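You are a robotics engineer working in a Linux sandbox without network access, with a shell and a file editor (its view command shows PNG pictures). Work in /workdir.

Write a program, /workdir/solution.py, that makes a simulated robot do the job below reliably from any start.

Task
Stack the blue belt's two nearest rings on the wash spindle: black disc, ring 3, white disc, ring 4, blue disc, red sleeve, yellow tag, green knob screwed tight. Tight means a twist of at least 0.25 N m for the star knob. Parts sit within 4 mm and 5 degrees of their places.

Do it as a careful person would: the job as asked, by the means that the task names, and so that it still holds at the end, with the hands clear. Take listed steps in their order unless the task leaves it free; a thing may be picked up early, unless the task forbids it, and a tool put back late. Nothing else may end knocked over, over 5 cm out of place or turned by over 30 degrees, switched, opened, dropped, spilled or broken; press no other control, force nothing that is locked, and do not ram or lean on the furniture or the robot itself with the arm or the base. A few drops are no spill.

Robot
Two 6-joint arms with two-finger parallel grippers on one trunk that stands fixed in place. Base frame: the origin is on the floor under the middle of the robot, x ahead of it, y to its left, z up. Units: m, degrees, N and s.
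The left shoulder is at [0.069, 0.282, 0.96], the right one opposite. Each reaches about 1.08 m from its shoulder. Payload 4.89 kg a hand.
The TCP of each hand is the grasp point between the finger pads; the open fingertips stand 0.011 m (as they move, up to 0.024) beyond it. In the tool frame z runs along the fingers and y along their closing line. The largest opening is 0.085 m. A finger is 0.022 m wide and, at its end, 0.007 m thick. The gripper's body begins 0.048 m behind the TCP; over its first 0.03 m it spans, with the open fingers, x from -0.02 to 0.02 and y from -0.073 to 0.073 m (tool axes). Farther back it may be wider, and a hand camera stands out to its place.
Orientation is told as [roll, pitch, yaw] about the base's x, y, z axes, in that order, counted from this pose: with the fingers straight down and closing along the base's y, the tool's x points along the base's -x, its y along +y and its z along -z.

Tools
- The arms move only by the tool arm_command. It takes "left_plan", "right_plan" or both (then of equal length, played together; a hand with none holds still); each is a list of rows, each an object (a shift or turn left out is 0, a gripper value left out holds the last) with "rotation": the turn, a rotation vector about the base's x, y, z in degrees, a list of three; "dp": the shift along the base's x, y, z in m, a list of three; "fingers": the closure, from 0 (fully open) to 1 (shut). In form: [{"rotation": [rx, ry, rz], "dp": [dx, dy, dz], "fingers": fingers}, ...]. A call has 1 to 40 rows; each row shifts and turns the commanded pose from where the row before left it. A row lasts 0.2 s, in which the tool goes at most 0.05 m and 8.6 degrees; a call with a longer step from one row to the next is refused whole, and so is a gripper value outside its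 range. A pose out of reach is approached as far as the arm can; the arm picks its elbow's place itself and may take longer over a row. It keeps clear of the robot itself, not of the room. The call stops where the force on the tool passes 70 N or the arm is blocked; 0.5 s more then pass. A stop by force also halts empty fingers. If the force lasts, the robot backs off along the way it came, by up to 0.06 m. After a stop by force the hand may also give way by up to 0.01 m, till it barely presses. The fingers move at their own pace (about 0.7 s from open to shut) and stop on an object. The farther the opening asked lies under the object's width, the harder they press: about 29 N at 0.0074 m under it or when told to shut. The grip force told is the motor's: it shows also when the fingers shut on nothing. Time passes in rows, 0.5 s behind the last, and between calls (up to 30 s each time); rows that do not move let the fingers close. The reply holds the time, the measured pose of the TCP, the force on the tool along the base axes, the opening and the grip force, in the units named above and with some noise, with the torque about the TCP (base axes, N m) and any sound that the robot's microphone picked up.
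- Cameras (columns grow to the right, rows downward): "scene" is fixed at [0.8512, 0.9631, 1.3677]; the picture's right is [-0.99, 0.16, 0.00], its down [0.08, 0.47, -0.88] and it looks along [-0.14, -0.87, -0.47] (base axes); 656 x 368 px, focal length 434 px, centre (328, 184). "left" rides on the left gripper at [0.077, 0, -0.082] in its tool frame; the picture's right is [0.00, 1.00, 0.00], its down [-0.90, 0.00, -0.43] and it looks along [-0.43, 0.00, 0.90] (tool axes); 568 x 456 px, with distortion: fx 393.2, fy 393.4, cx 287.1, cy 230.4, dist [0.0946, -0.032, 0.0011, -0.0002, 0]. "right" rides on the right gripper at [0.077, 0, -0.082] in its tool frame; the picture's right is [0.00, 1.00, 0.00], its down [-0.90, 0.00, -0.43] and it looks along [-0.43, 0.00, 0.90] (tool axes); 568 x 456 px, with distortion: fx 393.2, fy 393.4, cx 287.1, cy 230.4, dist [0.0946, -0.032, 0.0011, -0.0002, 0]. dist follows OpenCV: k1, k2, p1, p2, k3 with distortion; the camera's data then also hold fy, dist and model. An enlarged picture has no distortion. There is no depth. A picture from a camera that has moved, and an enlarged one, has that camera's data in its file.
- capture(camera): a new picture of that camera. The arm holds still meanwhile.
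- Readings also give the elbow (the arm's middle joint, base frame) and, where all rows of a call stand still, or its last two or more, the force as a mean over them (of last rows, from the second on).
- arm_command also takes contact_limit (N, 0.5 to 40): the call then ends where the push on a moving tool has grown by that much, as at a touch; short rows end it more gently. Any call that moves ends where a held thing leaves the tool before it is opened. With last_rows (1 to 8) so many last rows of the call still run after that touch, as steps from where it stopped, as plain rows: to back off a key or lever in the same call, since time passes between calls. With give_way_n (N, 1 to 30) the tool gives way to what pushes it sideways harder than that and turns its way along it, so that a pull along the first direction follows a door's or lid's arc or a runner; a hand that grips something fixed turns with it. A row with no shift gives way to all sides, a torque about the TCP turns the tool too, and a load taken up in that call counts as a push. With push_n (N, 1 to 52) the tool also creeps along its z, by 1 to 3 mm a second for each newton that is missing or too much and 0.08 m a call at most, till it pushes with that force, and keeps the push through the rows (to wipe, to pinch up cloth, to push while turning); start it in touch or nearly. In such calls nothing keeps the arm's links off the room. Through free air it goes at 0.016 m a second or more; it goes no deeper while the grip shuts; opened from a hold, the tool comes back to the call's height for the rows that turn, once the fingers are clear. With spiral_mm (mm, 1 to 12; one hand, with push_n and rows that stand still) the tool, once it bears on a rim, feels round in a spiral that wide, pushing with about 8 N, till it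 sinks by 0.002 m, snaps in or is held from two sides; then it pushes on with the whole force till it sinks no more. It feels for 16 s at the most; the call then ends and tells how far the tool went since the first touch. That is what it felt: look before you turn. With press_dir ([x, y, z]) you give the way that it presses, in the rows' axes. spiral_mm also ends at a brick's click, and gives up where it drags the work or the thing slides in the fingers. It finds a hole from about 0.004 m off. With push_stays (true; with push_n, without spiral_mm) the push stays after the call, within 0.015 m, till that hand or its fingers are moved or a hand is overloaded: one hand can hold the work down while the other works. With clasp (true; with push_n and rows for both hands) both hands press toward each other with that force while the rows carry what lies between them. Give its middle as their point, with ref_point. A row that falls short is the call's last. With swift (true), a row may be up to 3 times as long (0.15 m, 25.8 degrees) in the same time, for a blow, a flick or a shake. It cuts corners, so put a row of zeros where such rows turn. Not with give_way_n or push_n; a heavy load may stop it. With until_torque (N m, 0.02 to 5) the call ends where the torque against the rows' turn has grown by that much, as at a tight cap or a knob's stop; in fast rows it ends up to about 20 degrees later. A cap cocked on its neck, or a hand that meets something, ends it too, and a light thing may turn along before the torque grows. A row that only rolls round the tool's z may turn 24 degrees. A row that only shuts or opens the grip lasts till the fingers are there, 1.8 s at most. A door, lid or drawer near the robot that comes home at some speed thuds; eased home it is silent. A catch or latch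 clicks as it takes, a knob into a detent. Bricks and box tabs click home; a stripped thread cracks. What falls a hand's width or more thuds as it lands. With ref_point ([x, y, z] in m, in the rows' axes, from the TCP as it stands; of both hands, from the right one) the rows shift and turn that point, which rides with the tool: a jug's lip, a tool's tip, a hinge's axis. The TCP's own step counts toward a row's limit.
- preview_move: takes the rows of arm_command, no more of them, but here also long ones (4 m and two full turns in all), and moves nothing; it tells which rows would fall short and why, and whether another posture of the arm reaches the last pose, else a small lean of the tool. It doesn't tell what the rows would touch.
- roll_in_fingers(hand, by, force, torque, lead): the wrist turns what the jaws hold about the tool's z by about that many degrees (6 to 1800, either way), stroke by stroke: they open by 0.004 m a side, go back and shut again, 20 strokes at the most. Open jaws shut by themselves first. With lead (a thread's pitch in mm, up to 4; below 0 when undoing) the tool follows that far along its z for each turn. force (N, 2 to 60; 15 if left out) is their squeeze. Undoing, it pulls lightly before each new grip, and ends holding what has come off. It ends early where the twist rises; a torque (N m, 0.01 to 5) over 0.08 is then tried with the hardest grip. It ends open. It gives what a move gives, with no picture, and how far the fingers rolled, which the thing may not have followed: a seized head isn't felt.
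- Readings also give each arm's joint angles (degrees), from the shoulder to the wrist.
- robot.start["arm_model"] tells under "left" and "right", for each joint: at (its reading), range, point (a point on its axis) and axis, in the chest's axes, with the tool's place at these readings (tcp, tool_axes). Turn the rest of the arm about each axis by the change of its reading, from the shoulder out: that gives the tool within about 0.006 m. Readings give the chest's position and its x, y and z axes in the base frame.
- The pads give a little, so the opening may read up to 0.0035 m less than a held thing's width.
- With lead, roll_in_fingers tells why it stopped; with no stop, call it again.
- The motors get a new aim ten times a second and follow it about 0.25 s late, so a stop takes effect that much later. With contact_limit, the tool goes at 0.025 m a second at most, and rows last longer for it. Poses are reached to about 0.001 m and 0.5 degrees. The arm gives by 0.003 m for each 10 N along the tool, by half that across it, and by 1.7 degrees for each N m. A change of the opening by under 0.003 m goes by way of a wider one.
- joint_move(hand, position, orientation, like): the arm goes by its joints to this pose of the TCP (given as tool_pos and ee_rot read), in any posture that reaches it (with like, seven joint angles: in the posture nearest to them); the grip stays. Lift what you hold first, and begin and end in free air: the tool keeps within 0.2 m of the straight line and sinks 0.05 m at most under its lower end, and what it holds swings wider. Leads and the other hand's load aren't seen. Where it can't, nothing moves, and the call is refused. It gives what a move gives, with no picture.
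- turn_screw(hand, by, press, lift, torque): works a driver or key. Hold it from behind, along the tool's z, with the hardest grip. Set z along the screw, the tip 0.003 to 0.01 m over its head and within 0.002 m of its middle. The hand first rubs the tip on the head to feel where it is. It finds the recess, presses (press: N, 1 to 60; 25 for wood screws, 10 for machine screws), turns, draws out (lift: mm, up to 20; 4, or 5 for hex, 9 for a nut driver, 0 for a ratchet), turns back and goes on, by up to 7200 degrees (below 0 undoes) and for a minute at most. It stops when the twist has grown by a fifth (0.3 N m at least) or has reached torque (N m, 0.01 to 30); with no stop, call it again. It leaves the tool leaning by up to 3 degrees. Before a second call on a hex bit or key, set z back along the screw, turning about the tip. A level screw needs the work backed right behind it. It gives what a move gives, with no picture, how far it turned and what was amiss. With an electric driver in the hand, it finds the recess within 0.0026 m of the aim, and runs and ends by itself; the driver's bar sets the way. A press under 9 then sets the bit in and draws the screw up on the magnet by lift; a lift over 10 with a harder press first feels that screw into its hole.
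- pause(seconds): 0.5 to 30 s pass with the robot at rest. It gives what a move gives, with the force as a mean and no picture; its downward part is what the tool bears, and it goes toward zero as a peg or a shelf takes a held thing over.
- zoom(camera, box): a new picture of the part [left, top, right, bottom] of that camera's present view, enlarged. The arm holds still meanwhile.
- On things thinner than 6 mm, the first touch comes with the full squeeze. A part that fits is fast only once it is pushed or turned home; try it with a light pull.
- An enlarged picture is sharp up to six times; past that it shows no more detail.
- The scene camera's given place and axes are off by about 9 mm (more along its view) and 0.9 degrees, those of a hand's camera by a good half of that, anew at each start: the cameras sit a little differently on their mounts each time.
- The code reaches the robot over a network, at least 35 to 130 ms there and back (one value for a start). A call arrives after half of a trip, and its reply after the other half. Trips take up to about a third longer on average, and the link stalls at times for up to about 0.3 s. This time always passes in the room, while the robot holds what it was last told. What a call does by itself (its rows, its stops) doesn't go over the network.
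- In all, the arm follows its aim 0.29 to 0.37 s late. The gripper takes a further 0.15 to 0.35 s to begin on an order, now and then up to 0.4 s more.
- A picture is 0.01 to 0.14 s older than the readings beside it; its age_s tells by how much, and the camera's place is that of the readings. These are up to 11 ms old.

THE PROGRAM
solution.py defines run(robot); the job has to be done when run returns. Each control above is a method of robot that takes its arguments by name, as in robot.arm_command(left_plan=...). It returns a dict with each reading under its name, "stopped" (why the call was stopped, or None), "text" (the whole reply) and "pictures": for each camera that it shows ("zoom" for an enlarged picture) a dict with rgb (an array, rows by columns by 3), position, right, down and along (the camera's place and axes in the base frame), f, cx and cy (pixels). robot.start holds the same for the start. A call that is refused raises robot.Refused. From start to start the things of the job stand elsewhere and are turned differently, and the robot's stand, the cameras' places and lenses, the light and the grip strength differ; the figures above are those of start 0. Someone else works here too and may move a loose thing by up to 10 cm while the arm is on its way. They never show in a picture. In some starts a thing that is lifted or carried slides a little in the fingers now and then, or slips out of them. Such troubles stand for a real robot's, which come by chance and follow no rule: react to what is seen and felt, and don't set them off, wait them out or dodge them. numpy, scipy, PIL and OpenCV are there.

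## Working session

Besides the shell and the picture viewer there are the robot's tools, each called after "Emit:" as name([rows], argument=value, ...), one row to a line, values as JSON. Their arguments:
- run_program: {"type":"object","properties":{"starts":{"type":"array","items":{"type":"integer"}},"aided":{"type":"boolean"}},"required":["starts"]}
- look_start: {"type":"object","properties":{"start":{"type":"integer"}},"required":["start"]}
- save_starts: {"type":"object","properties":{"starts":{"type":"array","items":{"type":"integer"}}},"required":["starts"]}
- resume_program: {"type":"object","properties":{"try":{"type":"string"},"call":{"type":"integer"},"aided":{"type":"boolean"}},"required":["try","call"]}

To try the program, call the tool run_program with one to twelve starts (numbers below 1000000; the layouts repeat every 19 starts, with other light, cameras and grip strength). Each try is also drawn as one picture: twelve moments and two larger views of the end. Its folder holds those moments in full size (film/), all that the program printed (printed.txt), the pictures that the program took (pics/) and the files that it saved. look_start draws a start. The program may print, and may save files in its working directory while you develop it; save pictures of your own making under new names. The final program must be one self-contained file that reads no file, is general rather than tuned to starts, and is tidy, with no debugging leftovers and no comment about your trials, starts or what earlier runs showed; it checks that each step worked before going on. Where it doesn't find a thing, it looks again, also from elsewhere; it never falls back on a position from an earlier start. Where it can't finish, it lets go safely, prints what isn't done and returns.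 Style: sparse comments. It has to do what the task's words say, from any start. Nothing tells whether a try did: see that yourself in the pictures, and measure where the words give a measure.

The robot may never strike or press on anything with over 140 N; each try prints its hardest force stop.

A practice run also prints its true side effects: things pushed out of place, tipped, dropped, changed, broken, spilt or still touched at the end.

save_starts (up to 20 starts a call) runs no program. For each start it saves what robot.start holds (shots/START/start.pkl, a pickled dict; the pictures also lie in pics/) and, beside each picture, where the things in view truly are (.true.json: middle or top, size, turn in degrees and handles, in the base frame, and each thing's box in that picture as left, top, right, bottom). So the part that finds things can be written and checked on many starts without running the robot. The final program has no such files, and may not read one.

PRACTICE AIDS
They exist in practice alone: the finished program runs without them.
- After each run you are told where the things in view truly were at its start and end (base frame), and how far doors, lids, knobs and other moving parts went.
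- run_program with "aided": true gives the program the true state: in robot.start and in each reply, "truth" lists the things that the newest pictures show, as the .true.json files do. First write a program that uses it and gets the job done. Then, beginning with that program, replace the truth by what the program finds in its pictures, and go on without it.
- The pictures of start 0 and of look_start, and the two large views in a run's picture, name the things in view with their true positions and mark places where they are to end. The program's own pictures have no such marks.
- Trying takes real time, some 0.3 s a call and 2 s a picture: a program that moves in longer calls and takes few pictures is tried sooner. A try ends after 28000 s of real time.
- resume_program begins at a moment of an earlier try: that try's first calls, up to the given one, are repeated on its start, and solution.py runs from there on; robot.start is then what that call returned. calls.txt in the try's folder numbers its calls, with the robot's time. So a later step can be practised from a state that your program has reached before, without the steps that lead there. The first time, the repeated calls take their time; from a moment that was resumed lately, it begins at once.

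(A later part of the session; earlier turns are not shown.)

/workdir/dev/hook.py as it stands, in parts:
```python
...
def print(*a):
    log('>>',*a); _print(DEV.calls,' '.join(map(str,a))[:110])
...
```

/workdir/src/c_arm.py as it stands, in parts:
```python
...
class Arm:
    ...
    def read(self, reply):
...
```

```bash
cd /workdir; cut -c1-230 runs/012_start18/log.txt | head -90; echo; cut -c1-330 runs/012_start3/log.txt | sed -n '/TAKE blue/,$p'
```

```text
[34 79] cal left 28 res 0.10 [0.4, 2.9, -1.9, -8.4, -3.4, -5.1] bench 0.7998
[34 79] cal left 29 res 0.12 [0.4, 3.1, -2.2, -7.4, -3.2, -5.5] bench 0.7998
[51 111] cal right 32 res 0.10 [-0.0, 1.7, 0.4, 0.9, 1.7, 11.8] bench 0.7992
[51 111] cal right 32 res 0.09 [0.0, 1.7, 0.4, 1.0, 1.7, 11.6] bench 0.7992
[56 120] rings [[825.6, -336.1, 879.2], [1026.6, -328.4, 879.2]] belt [765.8, -308.9, 879.2]
[56 120] TAKE black disc right 45 165 155 relay None
[65 144]   took True err [-0.2, -0.0, -0.8] tilt 0 0.0542 [0.1, 0.2, -0.1]
[68 149]   load sup 0.73 shift [-0.4, 0.4, 0.1] y 0.4 tilt 45.3 err [-0.1, -0.3, -1.1] tilt 1
[68 149]   spindle 0.93 [802.9, -171.4, 799.2] err [-0.1, -0.4, -0.3] tilt 0
[70 152]   load sup 0.81 shift [-0.1, -0.1, 0.1] y 0.3 tilt 44.2 err [-0.1, 0.3, -1.2] tilt 1
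[77 169]   touch h 20.2 off [-0.5, -0.5] F [-0.3, 0.3, 1.3] lim 10
[82 177]   on spindle black disc -1.0 sup 0.63 err [-0.1, 0.6, -0.8] tilt 0
[82 177] TAKE ring 3 right 35 -135.0 -90.0 relay None
[92 202]   took True err [-0.9, -0.3, -0.8] tilt 0 0.0796 [-0.1, -1.0, 0.2]
[95 207]   load sup 0.87 shift [-0.1, -0.3, -0.9] y -0.3 tilt 34.8 err [-0.6, -1.4, -1.7] tilt 0
[95 207]   spindle 0.81 [802.8, -171.5, 799.2] err [-0.2, -0.5, -0.3] tilt 0
[97 210]   load sup 0.89 shift [0.0, 0.1, -0.4] y -0.3 tilt 34.8 err [-0.2, -1.2, -1.9] tilt 0
[104 226]   touch h 24.7 off [-0.5, 1.0] F [0.8, -0.4, -3.7] lim 10
[109 235]   on spindle ring 3 -1.0 sup 0.56 err [-0.2, -2.5, -0.8] tilt 0
[109 235] TAKE white disc right 45 165 150 relay None
[119 261]   took True err [-0.3, 0.0, -0.8] tilt 0 0.0558 [1.2, -0.1, -1.0]
[122 267]   load sup 0.88 shift [0.2, 0.2, -0.0] y 0.2 tilt 44.5 err [-0.0, -0.1, -0.4] tilt 1
[122 267]   spindle 0.61 [802.6, -171.1, 799.2] err [-0.4, -0.1, -0.3] tilt 0
[124 269]   load sup 0.88 shift [-0.1, -0.3, -0.1] y -0.1 tilt 44.6 err [-0.4, 0.3, -0.5] tilt 0
[131 286]   touch h 40.0 off [-0.0, 0.4] F [0.1, -0.3, 1.2] lim 10
[136 292]   on spindle white disc 0.4 sup 0.61 err [-0.4, -0.1, -0.8] tilt 0
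[136 292] TAKE ring 4 right 40 -130 -105 relay None
[147 318]   took True err [0.0, -0.6, -0.8] tilt 0 0.0802 [-2.6, -0.9, 0.5]
[150 324]   load sup 0.58 shift [0.2, -0.1, -1.8] y -0.1 tilt 39.8 err [-0.2, -1.2, 3.9] tilt 1
[150 324]   spindle 0.66 [802.6, -171.2, 799.2] err [-0.4, -0.2, -0.3] tilt 0
[152 327]   load sup 0.66 shift [2.3, 1.0, 0.3] y 0.9 tilt 39.8 err [-0.1, -2.9, 4.1] tilt 0
[156 338]   touch h 66.9 off [0.3, -0.3] F [0.2, -0.2, -4.3] lim 10
[157 338]   load sup 0.71 shift [-0.6, -1.2, -5.8] y -0.3 tilt 39.8 err [-1.0, -1.8, 1.3] tilt 0
[163 346]   touch h 60.3 off [0.8, -0.1] F [-1.6, 0.0, -1.9] lim 13
[164 346]   load sup 0.74 shift [-0.2, -0.3, 0.0] y -0.5 tilt 39.7 err [-0.8, -1.1, 1.6] tilt 0
[166 350]   touch h 60.1 off [0.7, 0.2] F [-0.3, 0.1, -1.6] lim 16
[167 350]   load sup 0.74 shift [0.0, -0.0, 0.3] y -0.6 tilt 39.6 err [-0.7, -1.1, 1.6] tilt 0
[170 356]   touch h 60.6 off [-0.4, 0.6] F [-0.4, -0.3, -1.7] lim 16
[171 356]   load sup 0.74 shift [0.0, 0.3, -0.3] y -0.2 tilt 39.6 err [-0.5, -1.8, 1.5] tilt 0
[175 362]   touch h 60.3 off [-1.1, -1.6] F [-0.2, 0.6, -2.4] lim 16
[176 362]   load sup 0.71 shift [-0.1, 0.1, 0.0] y -0.1 tilt 39.6 err [-0.4, -1.7, 1.5] tilt 0
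[182 370]   touch h 60.4 off [0.7, 0.7] F [-1.5, -2.5, -3.5] lim 16
[183 370]   load sup 0.73 shift [0.4, -0.3, 0.0] y -0.4 tilt 39.5 err [-1.1, -1.9, 1.6] tilt 0
[189 379]   touch h 60.4 off [-1.2, -0.7] F [-0.8, 0.6, -1.9] lim 16
[190 379]   load sup 0.73 shift [-0.3, 0.0, 0.0] y -0.4 tilt 39.5 err [-0.5, -1.7, 1.6] tilt 0
[195 387]   touch h 60.4 off [1.2, -0.1] F [-0.5, -0.6, -1.8] lim 16
[196 387]   load sup 0.74 shift [0.1, 0.1, 0.1] y -0.2 tilt 39.4 err [-1.1, -1.5, 1.7] tilt 0
[202 395] >> Trying again: the ring 4 met no seat.
[203 401] SET DOWN [ 1.026 -0.329  0.879]
[205 407]   ! arm_command None ['right hand out of reach, approached as far as the arm can: row 18 (row 18: joint 3 at its end (1 is at the shoulder); short by 0.009 m and 0.0 degrees)']
[205 407] >> Trying again: the right hand did not arrive.
[205 407] SET DOWN [ 1.026 -0.329  0.879]
[206 409]   ! arm_command None ['right hand out of reach, approached as far as the arm can: row 5 (row 5: joint 3 at its end (1 is at the shoulder); short by 0.006 m and 0.0 degrees)']
[207 410]   ! arm_command None ['right hand out of reach, approached as far as the arm can: row 5 (row 5: joint 3 at its end (1 is at the shoulder); short by 0.007 m and 0.0 degrees)']
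[207 410] >> Trying again: the right hand did not arrive.
[207 410] SET DOWN [ 1.026 -0.329  0.879]
[208 412]   ! arm_command None ['right hand out of reach, approached as far as the arm can: row 3 (row 3: joint 3 at its end (1 is at the shoulder); short by 0.005 m and 0.0 degrees)']
[209 413]   ! arm_command None ['right hand out of reach, approached as far as the arm can: row 5 (row 5: joint 3 at its end (1 is at the shoulder); short by 0.01 m and 0.0 degrees)']
[209 413] >> Trying again: the right hand did not arrive.
[209 413] SET DOWN [ 1.026 -0.329  0.879]
[210 415]   ! arm_command None ['right hand out of reach, approached as far as the arm can: row 6 (row 6: joint 3 at its end (1 is at the shoulder); short by 0.006 m and 0.0 degrees)']
[211 417]   ! arm_command None ['right hand out of reach, approached as far as the arm can: row 5 (row 5: joint 3 at its end (1 is at the shoulder); short by 0.01 m and 0.0 degrees)']
[211 417] >> Trying again: the right hand did not arrive.
[211 417] SET DOWN [ 1.026 -0.329  0.879]
[212 419]   ! arm_command None ['right hand out of reach, approached as far as the arm can: row 6 (row 6: joint 3 at its end (1 is at the shoulder); short by 0.005 m and 0.0 degrees)']
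[213 421]   ! arm_command None ['right hand out of reach, approached as far as the arm can: row 5 (row 5: joint 3 at its end (1 is at the shoulder); short by 0.007 m and 0.0 degrees)']
[213 421] >> Trying again: the right hand did not arrive.
[213 421] SET DOWN [ 1.026 -0.329  0.879]
[214 422]   ! arm_command None ['right hand out of reach, approached as far as the arm can: row 4 (row 4: joint 3 at its end (1 is at the shoulder); short by 0.006 m and 0.0 degrees)']
[215 424]   ! arm_command None ['right hand out of reach, approached as far as the arm can: row 4 (row 4: joint 3 at its end (1 is at the shoulder); short by 0.005 m and 0.0 degrees)']
[215 424] >> Trying again: the right hand did not arrive.
[215 424] SET DOWN [ 1.026 -0.329  0.879]
[216 426]   ! arm_command None ['right hand out of reach, approached as far as the arm can: row 4 (row 4: joint 3 at its end (1 is at the shoulder); short by 0.006 m and 0.0 degrees)']
[217 427]   ! arm_command None ['right hand out of reach, approached as far as the arm can: row 4 (row 4: joint 3 at its end (1 is at the shoulder); short by 0.009 m and 0.0 degrees)']
[217 427] >> Trying again: the right hand did not arrive.
[217 427] SET DOWN [ 1.026 -0.329  0.879]
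[219 431]   ! arm_command None ['right hand out of reach, approached as far as the arm can: row 4 (row 4: joint 3 at its end (1 is at the shoulder); short by 0.02 m and 0.0 degrees)']
[219 431] >> Trying again: the right hand did not arrive.
[219 431] SET DOWN [ 1.026 -0.329  0.879]
[220 433]   ! arm_command None ['right hand out of reach, approached as far as the arm can: row 6 (row 6: joint 3 at its end (1 is at the shoulder); short by 0.005 m and 0.0 degrees)']
[221 435]   ! arm_command None ['right hand out of reach, approached as far as the arm can: row 5 (row 5: joint 3 at its end (1 is at the shoulder); short by 0.007 m and 0.0 degrees)']
[221 435] >> Trying again: the right hand did not arrive.
[221 435] SET DOWN [ 1.026 -0.329  0.879]
[222 436]   ! arm_command None ['right hand out of reach, approached as far as the arm can: row 6 (row 6: joint 3 at its end (1 is at the shoulder); short by 0.006 m and 0.0 degrees)']
[223 438]   ! arm_command None ['right hand out of reach, approached as far as the arm can: row 4 (row 4: joint 3 at its end (1 is at the shoulder); short by 0.008 m and 0.0 degrees)']
[223 438] >> Trying again: the right hand did not arrive.
[223 438] SET DOWN [ 1.026 -0.329  0.879]
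[224 440]   ! arm_command None ['right hand out of reach, approached as far as the arm can: row 5 (row 5: joint 3 at its end (1 is at the shoulder); short by 0.005 m and 0.0 degrees)']
[225 441]   ! arm_command None ['right hand out of reach, approached as far as the arm can: row 4 (row 4: joint 3 at its end (1 is at the shoulder); short by 0.009 m and 0.0 degrees)']
[225 441] >> Trying again: the right hand did not arrive.

[154 343] TAKE blue disc left 45 -160 -175 relay None
[164 371]   took True err [-0.5, 0.3, -0.9] tilt 0 0.0396 [-0.1, -1.4, 0.1]
[167 378]   load sup 0.87 shift [0.2, -0.0, -0.8] y -0.0 tilt 44.7 err [-0.1, 0.2, -1.8] tilt 0
[167 378]   spindle 0.58 [828.4, -48.6, 799.4] err [-0.6, 0.4, -0.1] tilt 0
[169 380]   load sup 0.86 shift [0.1, -0.1, 0.3] y -0.1 tilt 44.9 err [-0.2, 0.3, -1.3] tilt 0
[176 394] >> Trying again: the blue disc met no seat.
[177 399] SET DOWN [0.744 0.213 0.799]
[180 406]   load sup 0.72 shift [-0.3, -0.1, 0.1] y -0.3 tilt 45.0 err [0.0, 0.5, -1.5] tilt 0
[182 411]   touch h -0.6 off [-84.0, 262.2] F [0.2, -0.9, 0.4] lim 4
[192 434]   on spindle blue disc None sup 0.34 err [84.4, -261.6, 71.1] tilt 0
[195 443] TAKE blue disc left 45 -155 -170 relay None
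[204 466]   took True err [0.1, 0.8, -0.9] tilt 0 0.0391 [-0.4, 0.4, 0.3]
[207 473]   load sup 0.94 shift [-0.0, -0.3, -1.2] y -0.3 tilt 44.8 err [0.4, 0.2, -1.5] tilt 1
[207 473]   spindle 0.62 [828.4, -48.5, 799.4] err [-0.6, 0.5, -0.1] tilt 0
[209 476]   load sup 0.89 shift [0.0, 0.2, 0.1] y -0.1 tilt 45.0 err [0.6, 0.0, -1.5] tilt 0
[214 488]   touch h 71.0 off [0.4, 0.0] F [0.9, -0.6, 1.5] lim 10
[219 494]   on spindle blue disc -0.8 sup 0.59 err [0.4, 0.5, -0.9] tilt 0
[219 494] TAKE red sleeve left 45 150 115 relay None
[228 520]   took True err [-0.8, -0.2, -0.6] tilt 0 0.0282 [0.4, -0.4, 0.0]
[231 528]   load sup 0.91 shift [-0.2, 0.4, -0.3] y 0.4 tilt 44.4 err [-0.1, 0.1, -1.3] tilt 0
[231 528]   spindle 0.54 [828.2, -48.5, 799.4] err [-0.8, 0.5, -0.1] tilt 0
[233 530]   load sup 0.93 shift [-0.3, -0.2, 0.1] y 0.2 tilt 44.2 err [-0.3, -0.1, -0.6] tilt 1
[239 542]   touch h 103.8 off [-0.2, -0.3] F [1.6, -2.6, 0.8] lim 10
[244 548]   on spindle red sleeve -1.3 sup 0.71 err [0.2, 0.5, -0.6] tilt 0
[244 548] TAKE yellow tag left 45 -165 -175 relay None
[252 573]   took True err [0.3, 0.0, -0.6] tilt 0 0.0476 [0.2, 0.8, 0.4]
[255 579]   load sup 0.78 shift [-0.2, -0.5, 0.1] y -0.5 tilt 45.1 err [0.2, 0.9, -1.0] tilt 1
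[255 579]   spindle 0.51 [828.5, -48.2, 799.4] err [-0.5, 0.8, -0.1] tilt 0
[257 582]   load sup 0.91 shift [0.1, 0.3, -0.1] y -0.2 tilt 44.9 err [0.3, -0.2, -0.4] tilt 0
[262 591]   touch h 124.0 off [0.3, -0.1] F [0.1, 0.5, -0.5] lim 10
[267 597]   on spindle yellow tag -0.4 sup 0.81 err [-0.5, -0.2, -0.6] tilt 0
[267 597] TAKE green knob left 0 -150 -170 relay [0.68943353 0.06401355 0.79939179]
[280 622]   took True err [-0.3, 0.3, -0.6] tilt 0 0.0394 [-0.8, 0.1, -0.3]
[280 622] SET DOWN [0.689 0.064 0.799]
[283 628]   load sup 0.78 shift [0.4, -0.2, -0.1] y -0.2 tilt 0.4 err [-1.4, 0.5, -1.1] tilt 0
[285 632]   touch h 0.1 off [-139.2, 112.3] F [0.6, 0.3, 0.3] lim 4
[288 640] TAKE green knob right 0 -180 170 relay None
[297 668]   took True err [0.2, 0.5, -0.6] tilt 0 0.0392 [-0.1, -0.6, 0.8]
[300 675]   load sup 0.85 shift [0.0, -0.7, 0.3] y -0.7 tilt 0.5 err [-0.3, 0.6, -0.6] tilt 0
[300 675]   spindle 0.58 [828.6, -48.3, 799.4] err [-0.4, 0.7, -0.1] tilt 0
[302 677]   load sup 0.80 shift [0.1, 0.3, 0.1] y -0.4 tilt 0.6 err [-0.1, 0.8, -0.3] tilt 0
[308 685]   touch h 143.2 off [-0.3, -0.2] F [-0.8, 0.6, 0.3] lim 4
[309 745]   roll {'hand': 'right', 'by': 1440, 'force': 15, 'torque': 0.4, 'lead': 1.5} None ['fingers rolled: 1020.0', 'strokes: 6'] [[0.83, -0.0492, 0.9661], 0.0576, [-0.3, 0.7, -0.7]]
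[310 745]   on spindle green knob 4.8 sup 0.19 err [-0.4, 0.7, -5.6] tilt 0
[312 814]   roll {'hand': 'right', 'by': 1440, 'force': 15, 'torque': 0.4, 'lead': 1.5} None ['fingers rolled: 900.0', 'strokes: 6'] [[0.8293, -0.0486, 0.9622], 0.0576, [-0.4, -0.8, 0.2]]
[313 814]   on spindle green knob 0.9 sup 0.19 err [-0.4, 0.7, -1.6] tilt 0
[315 853]   ! roll_in_fingers the twist at the wrist rose to the torque asked for []
[315 853]   roll {'hand': 'right', 'by': 1440, 'force': 15, 'torque': 0.4, 'lead': 1.5} the twist at the wrist rose to the torque asked for ['fingers rolled: 261.0', 'strokes: 4', 'stopped: the twist at the wrist rose to the torque asked for'] [[0.8281, -0.0491, 0.9604], 0.0576, [-0.1, -0.2, 0.1]]
[316 853]   on spindle green knob -0.1 sup 0.13 err [-0.4, 0.7, -0.6] tilt 0
[321 862]   on spindle green knob 0.1 sup 0.73 err [-0.4, 0.7, -0.6] tilt 0
[325 873] >> All parts are stacked and the knob is tight.
```

```bash
cd /workdir; cut -c1-200 runs/012_start10/log.txt | grep -v roll; echo; cut -c1-200 runs/012_start13/log.txt | grep -v roll
```

```text
[32 73] cal left 28 res 0.11 [-0.9, 5.4, 10.8, 10.1, 4.7, -0.6] bench 0.8001
[32 73] cal left 28 res 0.13 [-1.2, 5.4, 10.8, 9.9, 5.4, -0.5] bench 0.8002
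[49 106] cal right 19 res 0.14 [4.5, 6.2, 3.9, -7.7, -0.6, -6.0] bench 0.7989
[49 106] cal right 18 res 0.10 [3.8, 6.1, 4.1, -7.9, 1.0, -4.4] bench 0.7989
[54 114] rings [[839.7, -305.2, 879.0], [986.9, -285.9, 879.0]] belt [766.2, -309.2, 878.9]
[54 114] TAKE black disc right 45 160 135 relay None
[63 138]   took True err [0.1, -0.1, -1.1] tilt 0 0.0553 [-0.5, -0.4, -0.9]
[66 146]   load sup 0.71 shift [-0.5, 0.9, 0.1] y 0.9 tilt 43.8 err [-0.5, -0.8, -0.5] tilt 0
[66 146]   spindle 0.59 [662.5, -411.8, 798.9] err [-0.5, -0.8, -0.6] tilt 0
[68 149]   load sup 0.73 shift [-0.1, -0.5, -0.1] y 0.5 tilt 43.5 err [0.4, -0.4, -0.7] tilt 1
[75 166]   touch h 19.8 off [0.9, -0.1] F [0.3, -0.1, -0.6] lim 10
[80 174]   on spindle black disc -2.4 sup 0.54 err [-0.5, -0.8, -1.1] tilt 0
[80 174] TAKE ring 3 right 45 -75 -90 relay None
[91 198]   took True err [-0.4, -0.4, -1.0] tilt 0 0.0797 [-1.8, 0.4, 0.4]
[94 205]   load sup 0.78 shift [0.2, -0.1, -0.3] y -0.1 tilt 45.2 err [-0.3, 0.3, -1.7] tilt 0
[94 205]   spindle 0.64 [662.9, -411.4, 798.9] err [-0.1, -0.4, -0.6] tilt 0
[96 207]   load sup 0.95 shift [0.2, 0.1, 0.0] y -0.0 tilt 45.2 err [0.3, 0.3, -1.3] tilt 0
[102 223]   touch h 25.8 off [0.1, -0.1] F [-0.7, 1.0, -2.7] lim 10
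[107 231]   on spindle ring 3 0.6 sup 0.50 err [-0.1, 0.6, -1.1] tilt 0
[107 231] TAKE white disc right 45 -35 -90 relay None
[110 238] >> Trying again: the white disc is not where it was.
[116 249]   on spindle white disc None sup 0.24 err [53.9, -613.4, 38.9] tilt 0
[119 256] TAKE white disc right 45 -35 -90 relay None
[130 285]   took True err [-0.8, 0.4, -1.1] tilt 0 0.0549 [0.0, -0.6, 0.5]
[134 299]   load sup 0.78 shift [0.5, 0.0, 0.3] y 0.0 tilt 44.9 err [0.3, 0.2, -1.3] tilt 0
[134 299]   spindle 0.60 [662.8, -411.4, 798.9] err [-0.2, -0.4, -0.6] tilt 0
[136 301]   load sup 0.82 shift [-0.1, -0.1, 0.1] y -0.1 tilt 45.1 err [0.4, -0.3, -0.6] tilt 0
[139 313]   touch h 40.6 off [0.4, -0.2] F [-0.2, 0.5, 1.1] lim 10
[144 320]   on spindle white disc -2.2 sup 0.46 err [-0.2, -0.4, -1.1] tilt 0
[144 320] TAKE ring 4 right 45 150 140 relay None
[154 343]   took True err [-0.8, -0.1, -1.0] tilt 0 0.0796 [-0.8, 0.3, 0.4]
[157 351]   load sup 0.61 shift [0.3, -0.0, -0.1] y -0.0 tilt 45.2 err [-0.9, -0.2, -1.3] tilt 0
[157 351]   spindle 0.59 [662.8, -411.7, 798.9] err [-0.2, -0.7, -0.6] tilt 0
[159 354]   load sup 0.69 shift [-1.3, 0.7, -1.1] y 0.7 tilt 45.4 err [0.1, -0.7, -2.6] tilt 1
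[165 368]   touch h 56.8 off [-0.4, 0.4] F [0.6, -0.4, -3.1] lim 10
[170 374]   on spindle ring 4 None sup 0.39 err [0.8, -1.7, -1.1] tilt 0
[170 374] >> Trying again: the ring 4 is not seen in its place.
[178 390]   on spindle ring 4 -2.4 sup 0.53 err [0.8, -1.7, -1.1] tilt 0
[178 390] TAKE blue disc right 45 175 135 relay None
[189 414]   took True err [-0.1, -0.6, -1.3] tilt 0 0.0397 [-0.1, -0.6, 0.0]
[192 423]   load sup 0.89 shift [-0.4, 0.5, -1.3] y 0.5 tilt 45.0 err [-0.2, -0.7, -2.4] tilt 0
[192 423] >> Trying again: the spindle is not where it was.
[192 423] SET DOWN [0.709 0.125 0.799]
[195 433]   load sup 0.85 shift [0.0, 0.4, 0.2] y 0.9 tilt 45.4 err [-0.3, -0.7, -2.7] tilt 0
[197 438]   touch h -0.8 off [45.3, 538.1] F [0.2, 0.8, 0.1] lim 4
[206 455]   on spindle blue disc None sup 0.31 err [-46.2, -538.7, 70.7] tilt 0
[209 462] TAKE blue disc right 45 175 135 relay None
[221 491]   took True err [-0.5, -0.4, -1.3] tilt 0 0.0399 [0.1, -0.1, -0.3]
[224 502]   load sup 0.90 shift [-0.4, 0.7, -1.0] y 0.7 tilt 44.9 err [-0.1, -0.8, -1.9] tilt 0
[224 502]   spindle 0.46 [662.7, -411.8, 798.9] err [-0.3, -0.8, -0.6] tilt 0
[226 504]   load sup 0.85 shift [0.1, 0.1, -0.2] y 0.8 tilt 45.0 err [-0.4, -0.4, -2.6] tilt 0
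[230 516]   touch h 70.7 off [-0.4, -0.2] F [1.2, 0.2, -0.2] lim 10
[235 522]   on spindle blue disc -0.7 sup 0.48 err [-0.3, -0.8, -1.3] tilt 0
[235 522] TAKE red sleeve right 45 145 95 relay None
[246 544]   took True err [-0.1, -0.9, -1.1] tilt 0 0.0266 [-0.3, 0.1, 0.3]
[249 554]   load sup 0.70 shift [-0.8, 0.6, -0.8] y 0.6 tilt 44.3 err [-0.6, -1.0, -2.3] tilt 1
[249 554]   spindle 0.50 [662.6, -411.7, 798.9] err [-0.4, -0.7, -0.6] tilt 0
[251 556]   load sup 0.80 shift [0.1, 0.1, 0.3] y 0.6 tilt 44.1 err [-0.6, -0.9, -2.2] tilt 1
[254 563]   touch h 124.7 off [0.4, 0.3] F [-2.3, -2.2, 0.6] lim 14
[255 563]   load sup 0.82 shift [-0.0, -0.2, 0.6] y 0.4 tilt 43.9 err [-0.7, -0.4, -1.7] tilt 1
[261 572]   touch h 103.8 off [-0.3, -0.0] F [0.7, -0.2, 0.8] lim 13
[266 579]   on spindle red sleeve -0.5 sup 0.51 err [-0.4, -0.7, -1.1] tilt 0
[266 579] TAKE yellow tag right 45 5 -40 relay None
[274 598]   took True err [-0.4, 0.4, -1.1] tilt 0 0.0476 [-0.4, 0.3, 0.5]
[278 610]   load sup 0.68 shift [0.0, -0.2, 0.4] y -0.2 tilt 44.7 err [-0.7, 0.3, -0.9] tilt 0
[278 610]   spindle 0.51 [662.3, -411.1, 798.9] err [-0.7, -0.1, -0.6] tilt 0
[280 612]   load sup 0.76 shift [-0.0, 0.5, -0.5] y 0.2 tilt 44.7 err [-0.7, 0.4, -1.4] tilt 0
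[282 618]   touch h 123.9 off [0.3, -0.3] F [0.4, 0.7, 1.4] lim 10
[287 624]   on spindle yellow tag -0.8 sup 0.83 err [-0.7, 0.9, -1.1] tilt 0
[287 624] TAKE green knob right 0 -135 -165 relay None
[295 645]   took True err [0.0, -0.8, -1.1] tilt 0 0.0392 [-0.6, -1.0, 3.1]
[298 653]   load sup 0.77 shift [0.3, 0.3, -0.4] y 0.3 tilt 0.7 err [-1.1, -0.9, -1.5] tilt 1
[298 653] >> Trying again: the spindle is not where it was.
[298 653] SET DOWN [ 0.559 -0.111  0.799]
[302 668]   load sup 0.83 shift [0.3, 0.3, 0.0] y 0.6 tilt 0.9 err [-0.5, -0.7, -1.5] tilt 1
[303 670]   ! arm_command None ['right hand out of reach, approached as far as the arm can: row 4 (row 4: joint 6 at its end (1 is at the shoulder); short by 0.004 m and 1.0 degrees)']
[304 674]   touch h -0.2 off [-103.3, 303.6] F [0.3, 0.2, -0.3] lim 4
[313 693]   on spindle green knob None sup 0.18 err [102.3, -304.1, 132.9] tilt 0
[315 696] TAKE green knob right 0 -135 -165 relay None
[325 721]   took True err [-0.8, 0.0, -1.1] tilt 0 0.0387 [-0.1, -0.1, -0.2]
[328 730]   load sup 0.73 shift [0.3, 0.3, -0.2] y 0.3 tilt 0.8 err [-0.7, -0.7, -1.9] tilt 1
[328 730] >> Trying again: the spindle is not where it was.
[328 730] SET DOWN [ 0.559 -0.107  0.799]
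[332 745]   load sup 0.75 shift [0.5, 0.0, -0.3] y 0.3 tilt 1.0 err [-1.5, -0.5, -1.8] tilt 1
[333 747]   ! arm_command None ['right hand out of reach, approached as far as the arm can: row 4 (row 4: joint 6 at its end (1 is at the shoulder); short by 0.005 m and 1.0 degrees)']
[334 751]   touch h -0.4 off [-103.4, 304.8] F [0.1, -0.7, 0.7] lim 4
[343 770]   on spindle green knob None sup 0.21 err [102.3, -305.1, 132.9] tilt 0
[345 773] TAKE green knob right 0 -135 -165 relay None
[352 795]   took True err [0.0, 0.0, -1.1] tilt 0 0.0385 [-0.3, -0.6, 0.0]
[355 804]   load sup 0.86 shift [0.8, 0.4, -0.3] y 0.4 tilt 0.6 err [-0.7, -0.9, -2.5] tilt 0
[355 804]   spindle 0.44 [662.5, -412.0, 798.9] err [-0.5, -1.0, -0.6] tilt 0
[357 805]   load sup 0.84 shift [0.3, 0.0, -0.0] y 0.4 tilt 0.8 err [-1.2, -0.2, -1.6] tilt 1
[362 812]   touch h 147.4 off [1.1, 0.6] F [-0.3, -0.1, -0.2] lim 4
[363 812]   load sup 0.76 shift [0.2, 0.1, -0.2] y 0.5 tilt 0.8 err [-1.6, -0.5, -1.8] tilt 1
[365 815]   touch h 147.1 off [0.5, 0.5] F [-1.1, -0.6, 0.5] lim 4
[366 815]   load sup 0.77 shift [-0.5, -0.1, 0.1] y 0.4 tilt 0.9 err [-0.6, -0.3, -1.8] tilt 1
[369 820]   touch h 146.5 off [0.4, -0.2] F [-0.1, 0.1, 0.0] lim 4
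[371 885]   on spindle green knob 4.5 sup 0.25 err [-0.5, -1.0, -6.1] tilt 0
[374 953]   on spindle green knob 1.2 sup 0.09 err [-0.5, -1.0, -2.1] tilt 0
[377 1002]   on spindle green knob -0.7 sup 0.21 err [-0.5, -1.0, -1.1] tilt 0
[382 1011]   on spindle green knob -0.1 sup 0.77 err [-0.5, -1.0, -1.1] tilt 0
[386 1021] >> All parts are stacked and the knob is tight.

[27 63]   ! arm_command None ["left hand out of reach, approached as far as the arm can: row 11 (row 11: the arm would meet the robot's body; short by 0.005 m and 2.0 degrees)"]
[30 66] cal left 31 res 0.12 [0.5, -2.0, 3.6, 10.2, 5.4, -3.4] bench 0.7999
[30 66] cal left 31 res 0.11 [0.4, -1.6, 3.7, 11.1, 5.6, -3.6] bench 0.7997
[47 97] cal right 16 res 0.08 [2.6, 0.3, -11.2, -3.5, -8.3, 0.5] bench 0.7989
[47 97] cal right 29 res 0.11 [2.1, 0.5, -11.1, -2.7, -6.8, 0.1] bench 0.7991
[52 107] rings [[759.2, -298.9, 879.1], [882.6, -310.3, 879.1]] belt [667.2, -309.8, 879.1]
[52 107] TAKE black disc right 45 -25 -50 relay None
[60 128]   took True err [0.0, 0.5, -0.9] tilt 0 0.056 [1.2, -0.2, 0.5]
[63 136]   load sup 0.83 shift [-0.3, 0.4, 0.4] y 0.4 tilt 44.2 err [0.8, -0.0, -0.1] tilt 0
[63 136]   spindle 0.82 [534.6, -158.2, 799.1] err [0.6, -0.2, -0.4] tilt 0
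[65 139]   load sup 0.75 shift [-0.3, 0.3, -0.3] y 0.7 tilt 44.1 err [0.1, -0.1, -1.4] tilt 1
[69 152]   touch h 20.3 off [-0.4, 0.2] F [0.9, 0.3, 0.8] lim 10
[74 161]   on spindle black disc -1.7 sup 0.68 err [0.6, -0.2, -0.9] tilt 0
[74 161] TAKE ring 3 right 45 95 115 relay None
[81 178]   took True err [0.1, 0.0, -0.9] tilt 0 0.0796 [0.1, 0.0, -0.3]
[84 186]   load sup 0.88 shift [-0.6, -0.2, -0.2] y -0.2 tilt 44.7 err [0.7, -0.7, -0.8] tilt 0
[84 186]   spindle 0.76 [534.6, -158.5, 799.1] err [0.6, -0.5, -0.4] tilt 0
[86 189]   load sup 0.93 shift [0.0, 0.3, 0.0] y 0.1 tilt 44.5 err [0.1, -0.5, -1.3] tilt 0
[93 205]   touch h 25.9 off [0.1, -0.5] F [0.6, -0.2, -3.0] lim 10
[98 213]   on spindle ring 3 -3.2 sup 0.69 err [-0.4, -0.5, -0.9] tilt 0
[98 213] TAKE white disc right 45 70 55 relay None
[107 232]   took True err [0.5, -0.0, -0.9] tilt 0 0.0543 [-0.4, -0.3, 0.5]
[110 237]   load sup 0.83 shift [-0.1, 0.1, 0.8] y 0.1 tilt 44.6 err [0.1, 0.4, -0.0] tilt 1
[110 237]   spindle 0.63 [534.2, -158.3, 799.1] err [0.2, -0.3, -0.4] tilt 0
[112 240]   load sup 0.83 shift [0.2, -0.2, -0.0] y -0.1 tilt 44.7 err [0.5, -0.5, -0.8] tilt 0
[116 252]   touch h 40.7 off [0.2, 0.7] F [-0.4, -0.1, -0.2] lim 10
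[121 259]   on spindle white disc 0.8 sup 0.62 err [0.2, -1.3, -0.9] tilt 0
[121 259] TAKE ring 4 right 45 -80 -70 relay None
[131 279]   took True err [0.6, -0.3, -0.9] tilt 0 0.0803 [0.6, -0.9, 0.3]
[134 285]   load sup 0.85 shift [-0.4, 0.3, -1.2] y 0.3 tilt 44.8 err [0.8, -0.1, -2.2] tilt 0
[134 285]   spindle 0.66 [534.5, -158.0, 799.1] err [0.5, 0.0, -0.4] tilt 0
[136 288]   load sup 0.87 shift [0.2, 0.4, -0.0] y 0.7 tilt 44.7 err [1.1, -0.7, -2.5] tilt 0
[139 298]   touch h 56.6 off [-0.6, -0.2] F [0.8, 0.2, -3.0] lim 10
[144 305]   on spindle ring 4 1.3 sup 0.51 err [1.5, 0.0, -0.9] tilt 0
[144 305] TAKE blue disc right 45 160 115 relay None
[151 327]   took True err [0.4, 0.0, -1.2] tilt 0 0.0391 [0.4, -0.1, 0.3]
[154 334]   load sup 0.74 shift [0.3, -0.2, -0.3] y -0.2 tilt 45.3 err [0.7, -0.8, -1.5] tilt 0
[154 334]   spindle 0.66 [534.5, -158.6, 799.1] err [0.5, -0.6, -0.4] tilt 0
[156 336]   load sup 0.84 shift [0.1, 0.1, -0.5] y -0.1 tilt 45.3 err [-0.1, -0.2, -2.3] tilt 0
[162 349]   touch h 71.3 off [0.4, 0.3] F [-1.1, 0.3, 0.5] lim 10
[167 355]   on spindle blue disc -0.8 sup 0.58 err [-0.5, -0.6, -1.2] tilt 0
[167 355] TAKE red sleeve right 45 -20 -55 relay None
[175 376]   took True err [0.5, -0.1, -0.9] tilt 0 0.028 [-0.3, 0.0, -0.1]
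[178 385]   load sup 0.96 shift [-0.4, 0.4, 0.6] y 0.4 tilt 44.6 err [0.1, 0.4, -0.9] tilt 0
[178 385]   spindle 0.57 [535.1, -158.7, 799.1] err [1.1, -0.7, -0.4] tilt 0
[180 388]   load sup 0.95 shift [-0.1, 0.2, -0.4] y 0.6 tilt 44.2 err [0.9, 0.3, -0.5] tilt 1
[183 395]   touch h 123.3 off [1.5, 0.0] F [0.2, -0.1, 0.3] lim 14
[184 395]   load sup 0.69 shift [1.8, -0.3, 1.5] y 0.3 tilt 44.5 err [1.4, -1.3, -1.1] tilt 11
[191 404]   touch h 114.3 off [0.0, 0.2] F [-0.9, -4.2, -3.3] lim 17
[192 404]   load sup 0.69 shift [-3.9, 0.0, 0.2] y 0.3 tilt 44.3 err [-1.0, 1.6, -4.4] tilt 10
[199 414] >> Trying again: the red sleeve met no seat.
[200 416]   touch h 104.8 off [1.1, -3.7] F [2.7, -1.1, 3.1] lim 20
[200 416] SET DOWN [0.529 0.215 0.799]
[203 425]   load sup 0.80 shift [1.3, -0.1, 3.7] y 0.3 tilt 44.3 err [0.5, 0.5, -0.2] tilt 3
[205 429]   touch h 2.6 off [-7.2, 373.5] F [-0.1, 0.0, 0.0] lim 4
[212 442]   MOVED {'spindle': ([2.6, -5.4, 0.0], 'err [0.7, -0.1, -0.4] tilt 0')}
[214 445]   on spindle red sleeve None sup 0.21 err [9.7, -378.1, 103.1] tilt 0
[217 452] TAKE red sleeve right 45 -20 -55 relay None
[230 483]   took True err [0.3, -0.5, -0.9] tilt 0 0.027 [0.4, -0.6, -0.7]
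[233 492]   load sup 0.93 shift [-0.3, 0.3, -0.2] y 0.3 tilt 44.7 err [-0.1, -0.0, -0.7] tilt 0
[233 492]   spindle 0.58 [537.6, -164.6, 799.1] err [0.6, -0.6, -0.4] tilt 0
[235 495]   load sup 0.92 shift [0.2, 0.2, 0.6] y 0.4 tilt 44.4 err [0.3, -0.2, -0.8] tilt 0
[240 504]   touch h 125.6 off [-0.2, 0.6] F [0.3, 0.5, 1.0] lim 10
[241 504]   load sup 0.84 shift [0.0, 0.1, -0.4] y 0.5 tilt 44.5 err [0.4, -0.0, -1.8] tilt 0
[245 510]   touch h 104.0 off [-0.2, 0.5] F [0.4, 3.9, 1.0] lim 13
[250 517]   on spindle red sleeve 0.4 sup 0.67 err [0.6, -0.6, -0.9] tilt 0
[250 517] TAKE yellow tag left 45 95 50 relay None
[259 540]   took True err [0.4, 0.2, -0.9] tilt 0 0.0479 [0.6, -0.7, -0.5]
[262 548]   load sup 0.67 shift [0.3, -0.7, 1.3] y -0.7 tilt 45.2 err [0.5, -0.1, 0.5] tilt 0
[262 548]   spindle 0.57 [537.1, -164.4, 799.1] err [0.1, -0.4, -0.4] tilt 0
[264 550]   load sup 0.86 shift [0.0, 0.6, -0.1] y -0.1 tilt 45.3 err [0.3, 0.4, -0.3] tilt 0
[268 558]   touch h 127.3 off [-0.0, -0.6] F [0.8, -0.5, 0.3] lim 10
[269 558]   load sup 0.73 shift [-0.3, -0.3, 2.0] y -0.4 tilt 45.7 err [0.1, -0.4, 2.4] tilt 0
[273 564]   touch h 128.0 off [0.5, 0.5] F [-0.8, -0.2, -0.1] lim 13
[274 564]   load sup 0.75 shift [0.4, 0.1, -0.5] y -0.3 tilt 45.9 err [0.8, 0.5, 1.6] tilt 0
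[281 573]   touch h 126.7 off [0.8, 0.8] F [-0.1, 0.6, 1.3] lim 16
[282 573]   load sup 0.72 shift [-0.1, 0.2, 0.3] y -0.1 tilt 46.2 err [0.6, 0.5, 2.0] tilt 0
[285 578]   touch h 127.1 off [0.3, 0.6] F [-0.1, 0.8, 2.5] lim 16
[286 578]   load sup 0.71 shift [-0.2, -0.2, 0.1] y -0.3 tilt 46.1 err [0.4, -0.0, 2.3] tilt 0
[288 582]   touch h 127.1 off [0.1, 0.4] F [1.1, 1.7, 1.0] lim 16
[289 582]   load sup 0.67 shift [0.0, -0.2, 0.1] y -0.5 tilt 46.2 err [0.3, -0.1, 2.2] tilt 0
[292 587]   touch h 127.8 off [1.5, 0.8] F [-1.1, -0.7, 0.5] lim 16
[293 587]   load sup 0.83 shift [-0.1, 0.4, 0.2] y -0.1 tilt 46.1 err [0.2, 0.7, 2.1] tilt 1
[298 594]   touch h 127.2 off [-0.1, 0.5] F [2.5, 0.0, 0.4] lim 16
[299 594]   load sup 0.70 shift [-0.0, 0.1, -0.3] y -0.1 tilt 46.0 err [0.9, 0.2, 2.0] tilt 0
[302 599]   touch h 126.8 off [0.6, 0.9] F [-0.4, 0.9, 1.4] lim 16
[303 599]   load sup 0.82 shift [0.1, -0.1, 0.2] y -0.1 tilt 46.2 err [0.8, 0.6, 2.1] tilt 0
[307 606]   touch h 127.0 off [-0.2, 1.3] F [-0.5, 0.1, 1.2] lim 16
[308 606]   load sup 0.71 shift [0.1, -0.3, -0.5] y -0.4 tilt 46.3 err [0.1, 0.9, 1.5] tilt 0
[312 611]   touch h 127.4 off [-0.2, -0.6] F [-1.3, 0.8, 0.9] lim 16
[313 611]   load sup 0.69 shift [0.1, 0.1, -0.4] y -0.4 tilt 46.4 err [0.9, 0.2, 1.0] tilt 5
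[319 620]   touch h 127.2 off [1.0, 0.0] F [-1.2, -0.1, 0.6] lim 16
[320 620]   load sup 0.78 shift [-0.3, 0.2, 0.3] y -0.2 tilt 46.1 err [0.8, -0.4, 1.6] tilt 4
[323 625]   touch h 127.2 off [-0.8, 0.2] F [-0.2, -0.7, 1.5] lim 16
[324 625]   load sup 0.70 shift [-0.1, -0.3, 0.2] y -0.5 tilt 46.2 err [0.5, -0.3, 1.5] tilt 4
[325 627] >> Trying again: the yellow tag would not go down the spindle.
[326 629] SET DOWN [0.453 0.226 0.799]
[329 638]   load sup 0.71 shift [0.1, -0.2, -3.4] y -0.7 tilt 46.1 err [0.3, -0.5, -1.9] tilt 5
[331 642]   touch h 1.0 off [-83.7, 390.8] F [0.3, 0.4, -0.2] lim 4
[341 662]   on spindle yellow tag None sup 0.18 err [84.1, -391.4, 123.1] tilt 0
[344 669] TAKE yellow tag right 45 -20 -60 relay None
[354 695]   took True err [0.1, -0.1, -0.9] tilt 0 0.0481 [0.6, 0.6, 0.9]
[357 705]   load sup 0.73 shift [-0.2, 0.3, 0.4] y 0.3 tilt 44.7 err [0.0, -0.3, -1.1] tilt 0
[357 705]   spindle 0.63 [537.1, -163.7, 799.1] err [0.1, 0.3, -0.4] tilt 0
[359 708]   load sup 0.71 shift [0.3, 0.1, -0.4] y 0.4 tilt 44.7 err [0.8, -0.5, -1.2] tilt 0
[365 718]   touch h 124.1 off [0.1, -0.6] F [0.4, -0.3, 0.4] lim 10
[370 724]   on spindle yellow tag -0.9 sup 0.84 err [0.1, 0.3, -0.9] tilt 0
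[370 724] TAKE green knob right 0 -180 140 relay None
[381 750]   took True err [0.3, -0.6, -0.9] tilt 0 0.0394 [0.4, -0.2, 3.0]
[384 760]   load sup 0.94 shift [0.6, 0.0, -0.5] y 0.0 tilt 0.3 err [0.2, 0.6, -1.3] tilt 0
[384 760]   spindle 0.49 [536.8, -164.3, 799.1] err [-0.2, -0.3, -0.4] tilt 0
[386 762]   load sup 0.89 shift [0.4, -0.1, -0.7] y -0.1 tilt 0.6 err [-0.1, 0.6, -2.1] tilt 1
[388 765]   touch h 146.1 off [-0.8, 0.6] F [1.2, 0.4, 0.7] lim 4
[390 835]   on spindle green knob 5.2 sup 0.25 err [-0.2, -0.3, -5.9] tilt 0
[393 902]   on spindle green knob 1.7 sup 0.08 err [-0.2, -0.3, -1.9] tilt 0
[396 952]   on spindle green knob -0.1 sup 0.15 err [-0.2, -0.3, -0.9] tilt 0
[401 961]   on spindle green knob 0.2 sup 0.80 err [-0.2, -0.3, -0.9] tilt 0
[405 970] >> All parts are stacked and the knob is tight.
```

```bash
cd /workdir; sed -n 176,186p runs/012_start13/calls.txt; cat > solution.py <<'E'
import numpy as np
def run(robot):
    S='right'; r=robot.pause(seconds=0.5)
    p0=np.array(r[S+'_tool_pos']); rot0=np.array(r[S+'_ee_rot'])
    from scipy.spatial.transform import Rotation as Ro
    R0=Ro.from_euler('xyz',rot0,degrees=True)
    def show(t,r,pic=False):
        tr=''
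        if pic:
            q=robot.capture(camera=S); tr=[(x['name'][:5],x['centre'],x.get('tilt')) for x in q['truth'] if x['name'] in('red sleeve','wash spindle')]
        print(t,'t%.0f'%r['time'],((np.array(r[S+'_tool_pos'])-p0)*1e3).round(1),np.degrees((Ro.from_euler('xyz',r[S+'_ee_rot'],degrees=True)*R0.inv()).as_rotvec()).round(1),r[S+'_force'],(r['stopped'] or '')[:30],tr)
    def go(r,off,step=.005,**k):
        d=p0+off-np.array(r[S+'_tool_pos']); n=int(np.linalg.norm(d)/step)+1
        rv=np.degrees((R0*Ro.from_euler('xyz',r[S+'_ee_rot'],degrees=True).inv()).as_rotvec())
        return robot.arm_command(**{S+'_plan':[{'dp':(d/n).tolist(),'rotation':(rv/n).tolist()}]*n},**k)
    show('start',r,True)
    for gw,off in ((2,(2,0)),(2,(0,2)),(2,(-2,0)),(2,(0,-2)),(1,(2,0)),(1,(0,2))):
        o=np.array([*off,0])*1e-3
        r=go(r,o); show('off %s gw %s'%(off,gw),r)
        r=robot.arm_command(**{S+'_plan':[{'dp':[0,0,-.002]}]*33},give_way_n=gw,contact_limit=8); show('  down',r,True)
        if r['text'].count('give'): print([x for x in r['text'].split('\n') if 'give' in x or 'gave' in x])
        n=int((p0[2]-r[S+'_tool_pos'][2])/.004)+1
        r=robot.arm_command(**{S+'_plan':[{'dp':[0,0,.004]}]*n},give_way_n=gw); show('  up',r)
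E
```

```text
176 377.5 s arm_command
177 385.4 s arm_command
178 385.4 s capture
179 387.9 s arm_command
180 387.9 s capture
181 389.1 s arm_command
182 393.3 s arm_command
183 394.7 s arm_command
184 394.8 s capture
185 396.3 s arm_command
186 397.4 s arm_command
```

Emit:
resume_program(try="012_start13", call=180, aided=true)

```text
start 13: the program ran to its end; ended at 436 s after 26 calls; force stops 0; side effects: ws sleeve is still touched; picture: runs/013_start13/film.png
truly, at the start (base frame, m): wash spindle middle [0.534, -0.158, 0.874], turned 56.0 degrees; black disc middle [0.436, 0.043, 0.809], turned 42.0 degrees; white disc middle [0.55, 0.037, 0.815], turned -36.0 degrees; blue disc middle [0.605, 0.195, 0.816], turned -99.0 degrees; red sleeve middle [0.528, 0.215, 0.81], turned 176.0 degrees; yellow lot tag middle [0.453, 0.226, 0.805], turned -66.0 degrees; steel ring middle [0.759, -0.299, 0.893], turned 10.0 degrees; steel ring middle [0.882, -0.31, 0.893], turned 112.0 degrees; star knob middle [0.462, 0.334, 0.811], turned 40.0 degrees; steel ring middle [0.709, 0.243, 0.818], turned -90.0 degrees; bench scale tare button middle [0.674, 0.365, 0.819], slid to -0.0 (shut 0.0, open 0.002); parts tray middle [0.755, 0.15, 0.809], turned -90.0 degrees; steel ring middle [0.802, 0.15, 0.818], turned -22.0 degrees; steel ring middle [0.802, 0.243, 0.818], turned -39.0 degrees
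truly, at the end (base frame, m): wash spindle middle [0.534, -0.158, 0.874], turned 56.0 degrees; black disc middle [0.534, -0.158, 0.829], turned 18.0 degrees; white disc middle [0.534, -0.157, 0.855], turned -51.0 degrees; blue disc middle [0.535, -0.158, 0.888], turned -143.0 degrees; red sleeve middle [0.533, -0.156, 0.969], turned 140.0 degrees; yellow lot tag middle [0.453, 0.226, 0.805], turned -66.0 degrees; steel ring middle [0.535, -0.158, 0.839], turned 30.0 degrees; steel ring middle [0.533, -0.158, 0.871], turned 123.0 degrees; star knob middle [0.462, 0.334, 0.811], turned 40.0 degrees; parts tray middle [0.755, 0.15, 0.809], turned -90.0 degrees; steel ring middle [0.802, 0.15, 0.818], turned -22.0 degrees
truly, parts that move: bench scale tare button slides from 0 (shut) to 2 (open) mm: -0 at the start, -0 to -0 on the way, -0 at the end; demagnetiser pulse button slides from 0 (shut) to 4 (open) mm: -0 at the start, -0 to -0 on the way, -0 at the end
start t388 [0. 0. 0.] [0. 0. 0.] [-0.8, -0.1, 0.6]  [('wash ', [0.534, -0.158, 0.874], 0), ('red s', [0.533, -0.158, 0.966], 1)]
off (2, 0) gw 2 t390 [ 2.1 -0.6  0.9] [0. 0. 0.] [-1.3, 0.5, 0.1]  
  down t394 [  2.5  -0.3 -30.1] [0. 0. 0.] [-1.1, -0.3, 0.9] stopped in row 19 (right hand) [('wash ', [0.534, -0.158, 0.874], 0), ('red s', [0.535, -0.158, 0.936], 1)]
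  up t396 [ 2.4 -0.4  1.5] [0. 0. 0.] [-0.1, -0.3, 0.2]  
off (0, 2) gw 2 t397 [0.8 2.7 0.4] [0. 0. 0.] [0.8, -0.2, 0.1]  
  down t401 [  1.    2.  -28.6] [0. 0. 0.] [0.4, -0.4, -0.1] stopped in row 18 (right hand) [('wash ', [0.534, -0.158, 0.874], 0), ('red s', [0.534, -0.156, 0.937], 1)]
  up t404 [0.8 2.  3.4] [0. 0. 0.] [-0.1, -0.1, -0.8]  
off (-2, 0) gw 2 t404 [-1.  -0.4  0. ] [0. 0. 0.] [0.7, -0.6, 0.0]  
  down t408 [ -0.5  -0.3 -28.7] [ 0.2 -0.2 -0.1] [-0.7, -0.4, 0.3] stopped in row 18 (right hand) [('wash ', [0.534, -0.158, 0.874], 0), ('red s', [0.532, -0.158, 0.937], 1)]
  up t411 [-1.1 -0.1  3.1] [ 0.2 -0.1 -0. ] [0.1, 0.4, -0.5]  
off (0, -2) gw 2 t412 [ 0.5 -2.2 -0.2] [ 0.2 -0.2 -0.1] [0.0, -0.4, -0.3]  
  down t416 [  1.   -1.3 -30. ] [ 0.6 -0.3 -0.2] [-0.3, 1.4, -0.4] stopped in row 18 (right hand) [('wash ', [0.534, -0.158, 0.874], 0), ('red s', [0.534, -0.159, 0.936], 0)]
  up t418 [ 0.9 -1.6  2.4] [ 0.5 -0.2 -0.1] [-0.3, -0.7, 0.4]  
off (2, 0) gw 1 t419 [ 1.9 -0.1  0.1] [-0.   0.2  0. ] [-0.5, 0.0, 0.2]  
  down t425 [  1.8  -0.3 -51.7] [ 0.2  0.2 -0.1] [0.2, -0.1, 0.5] stopped in row 29 (right hand) [('wash ', [0.534, -0.158, 0.874], 0), ('red s', [0.534, -0.158, 0.914], 1)]
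  up t429 [1.7 0.  0.4] [ 0.2  0.2 -0.1] [-0.3, 0.0, -0.3]  
off (0, 2) gw 1 t430 [ 0.   1.9 -0.2] [ 0.2  0.2 -0.1] [0.1, -0.4, -0.4]  
  down t433 [  0.7   1.3 -28.8] [ 0.2  0.2 -0.1] [-0.1, 0.1, -0.5] stopped in row 17 (right hand) [('wash ', [0.534, -0.158, 0.874], 0), ('red s', [0.533, -0.156, 0.937], 1)]
  up t436 [0.4 1.7 3.4] [ 0.2  0.2 -0.1] [-0.1, -0.5, 0.3]
```

```bash
cd /workdir; python3 - <<'E'
s=open('solution.py').read()
s=s[:s.index("    for gw,off in")]+'''    for mode in ('spiral','push'):
      for off in ((2,0),(0,2.5),(-2,0),(0,-2)):
        o=np.array([*off,0])*1e-3
        r=go(r,o); 
        r=robot.arm_command(**{S+'_plan':[{'dp':[0,0,-.002]}]*33},contact_limit=4); show('%s %s'%(mode,off),r)
        if mode=='spiral': r=robot.arm_command(**{S+'_plan':[{'dp':[0,0,0]}]*3},push_n=6,spiral_mm=3,press_dir=[0,0,-1])
        else: r=robot.arm_command(**{S+'_plan':[{'dp':[0,0,0]}]*25},push_n=5,give_way_n=1,press_dir=[0,0,-1])
        show('  down',r,True)
        print([x[:200] for x in r['text'].split('\\n') if not x.startswith(('left_','right_','chest','time'))])
        n=int((p0[2]-r[S+'_tool_pos'][2])/.004)+1
        r=robot.arm_command(**{S+'_plan':[{'dp':[0,0,.004]}]*n},give_way_n=1)
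'''
open('solution.py','w').write(s)
E
```

```text
(no output)
```

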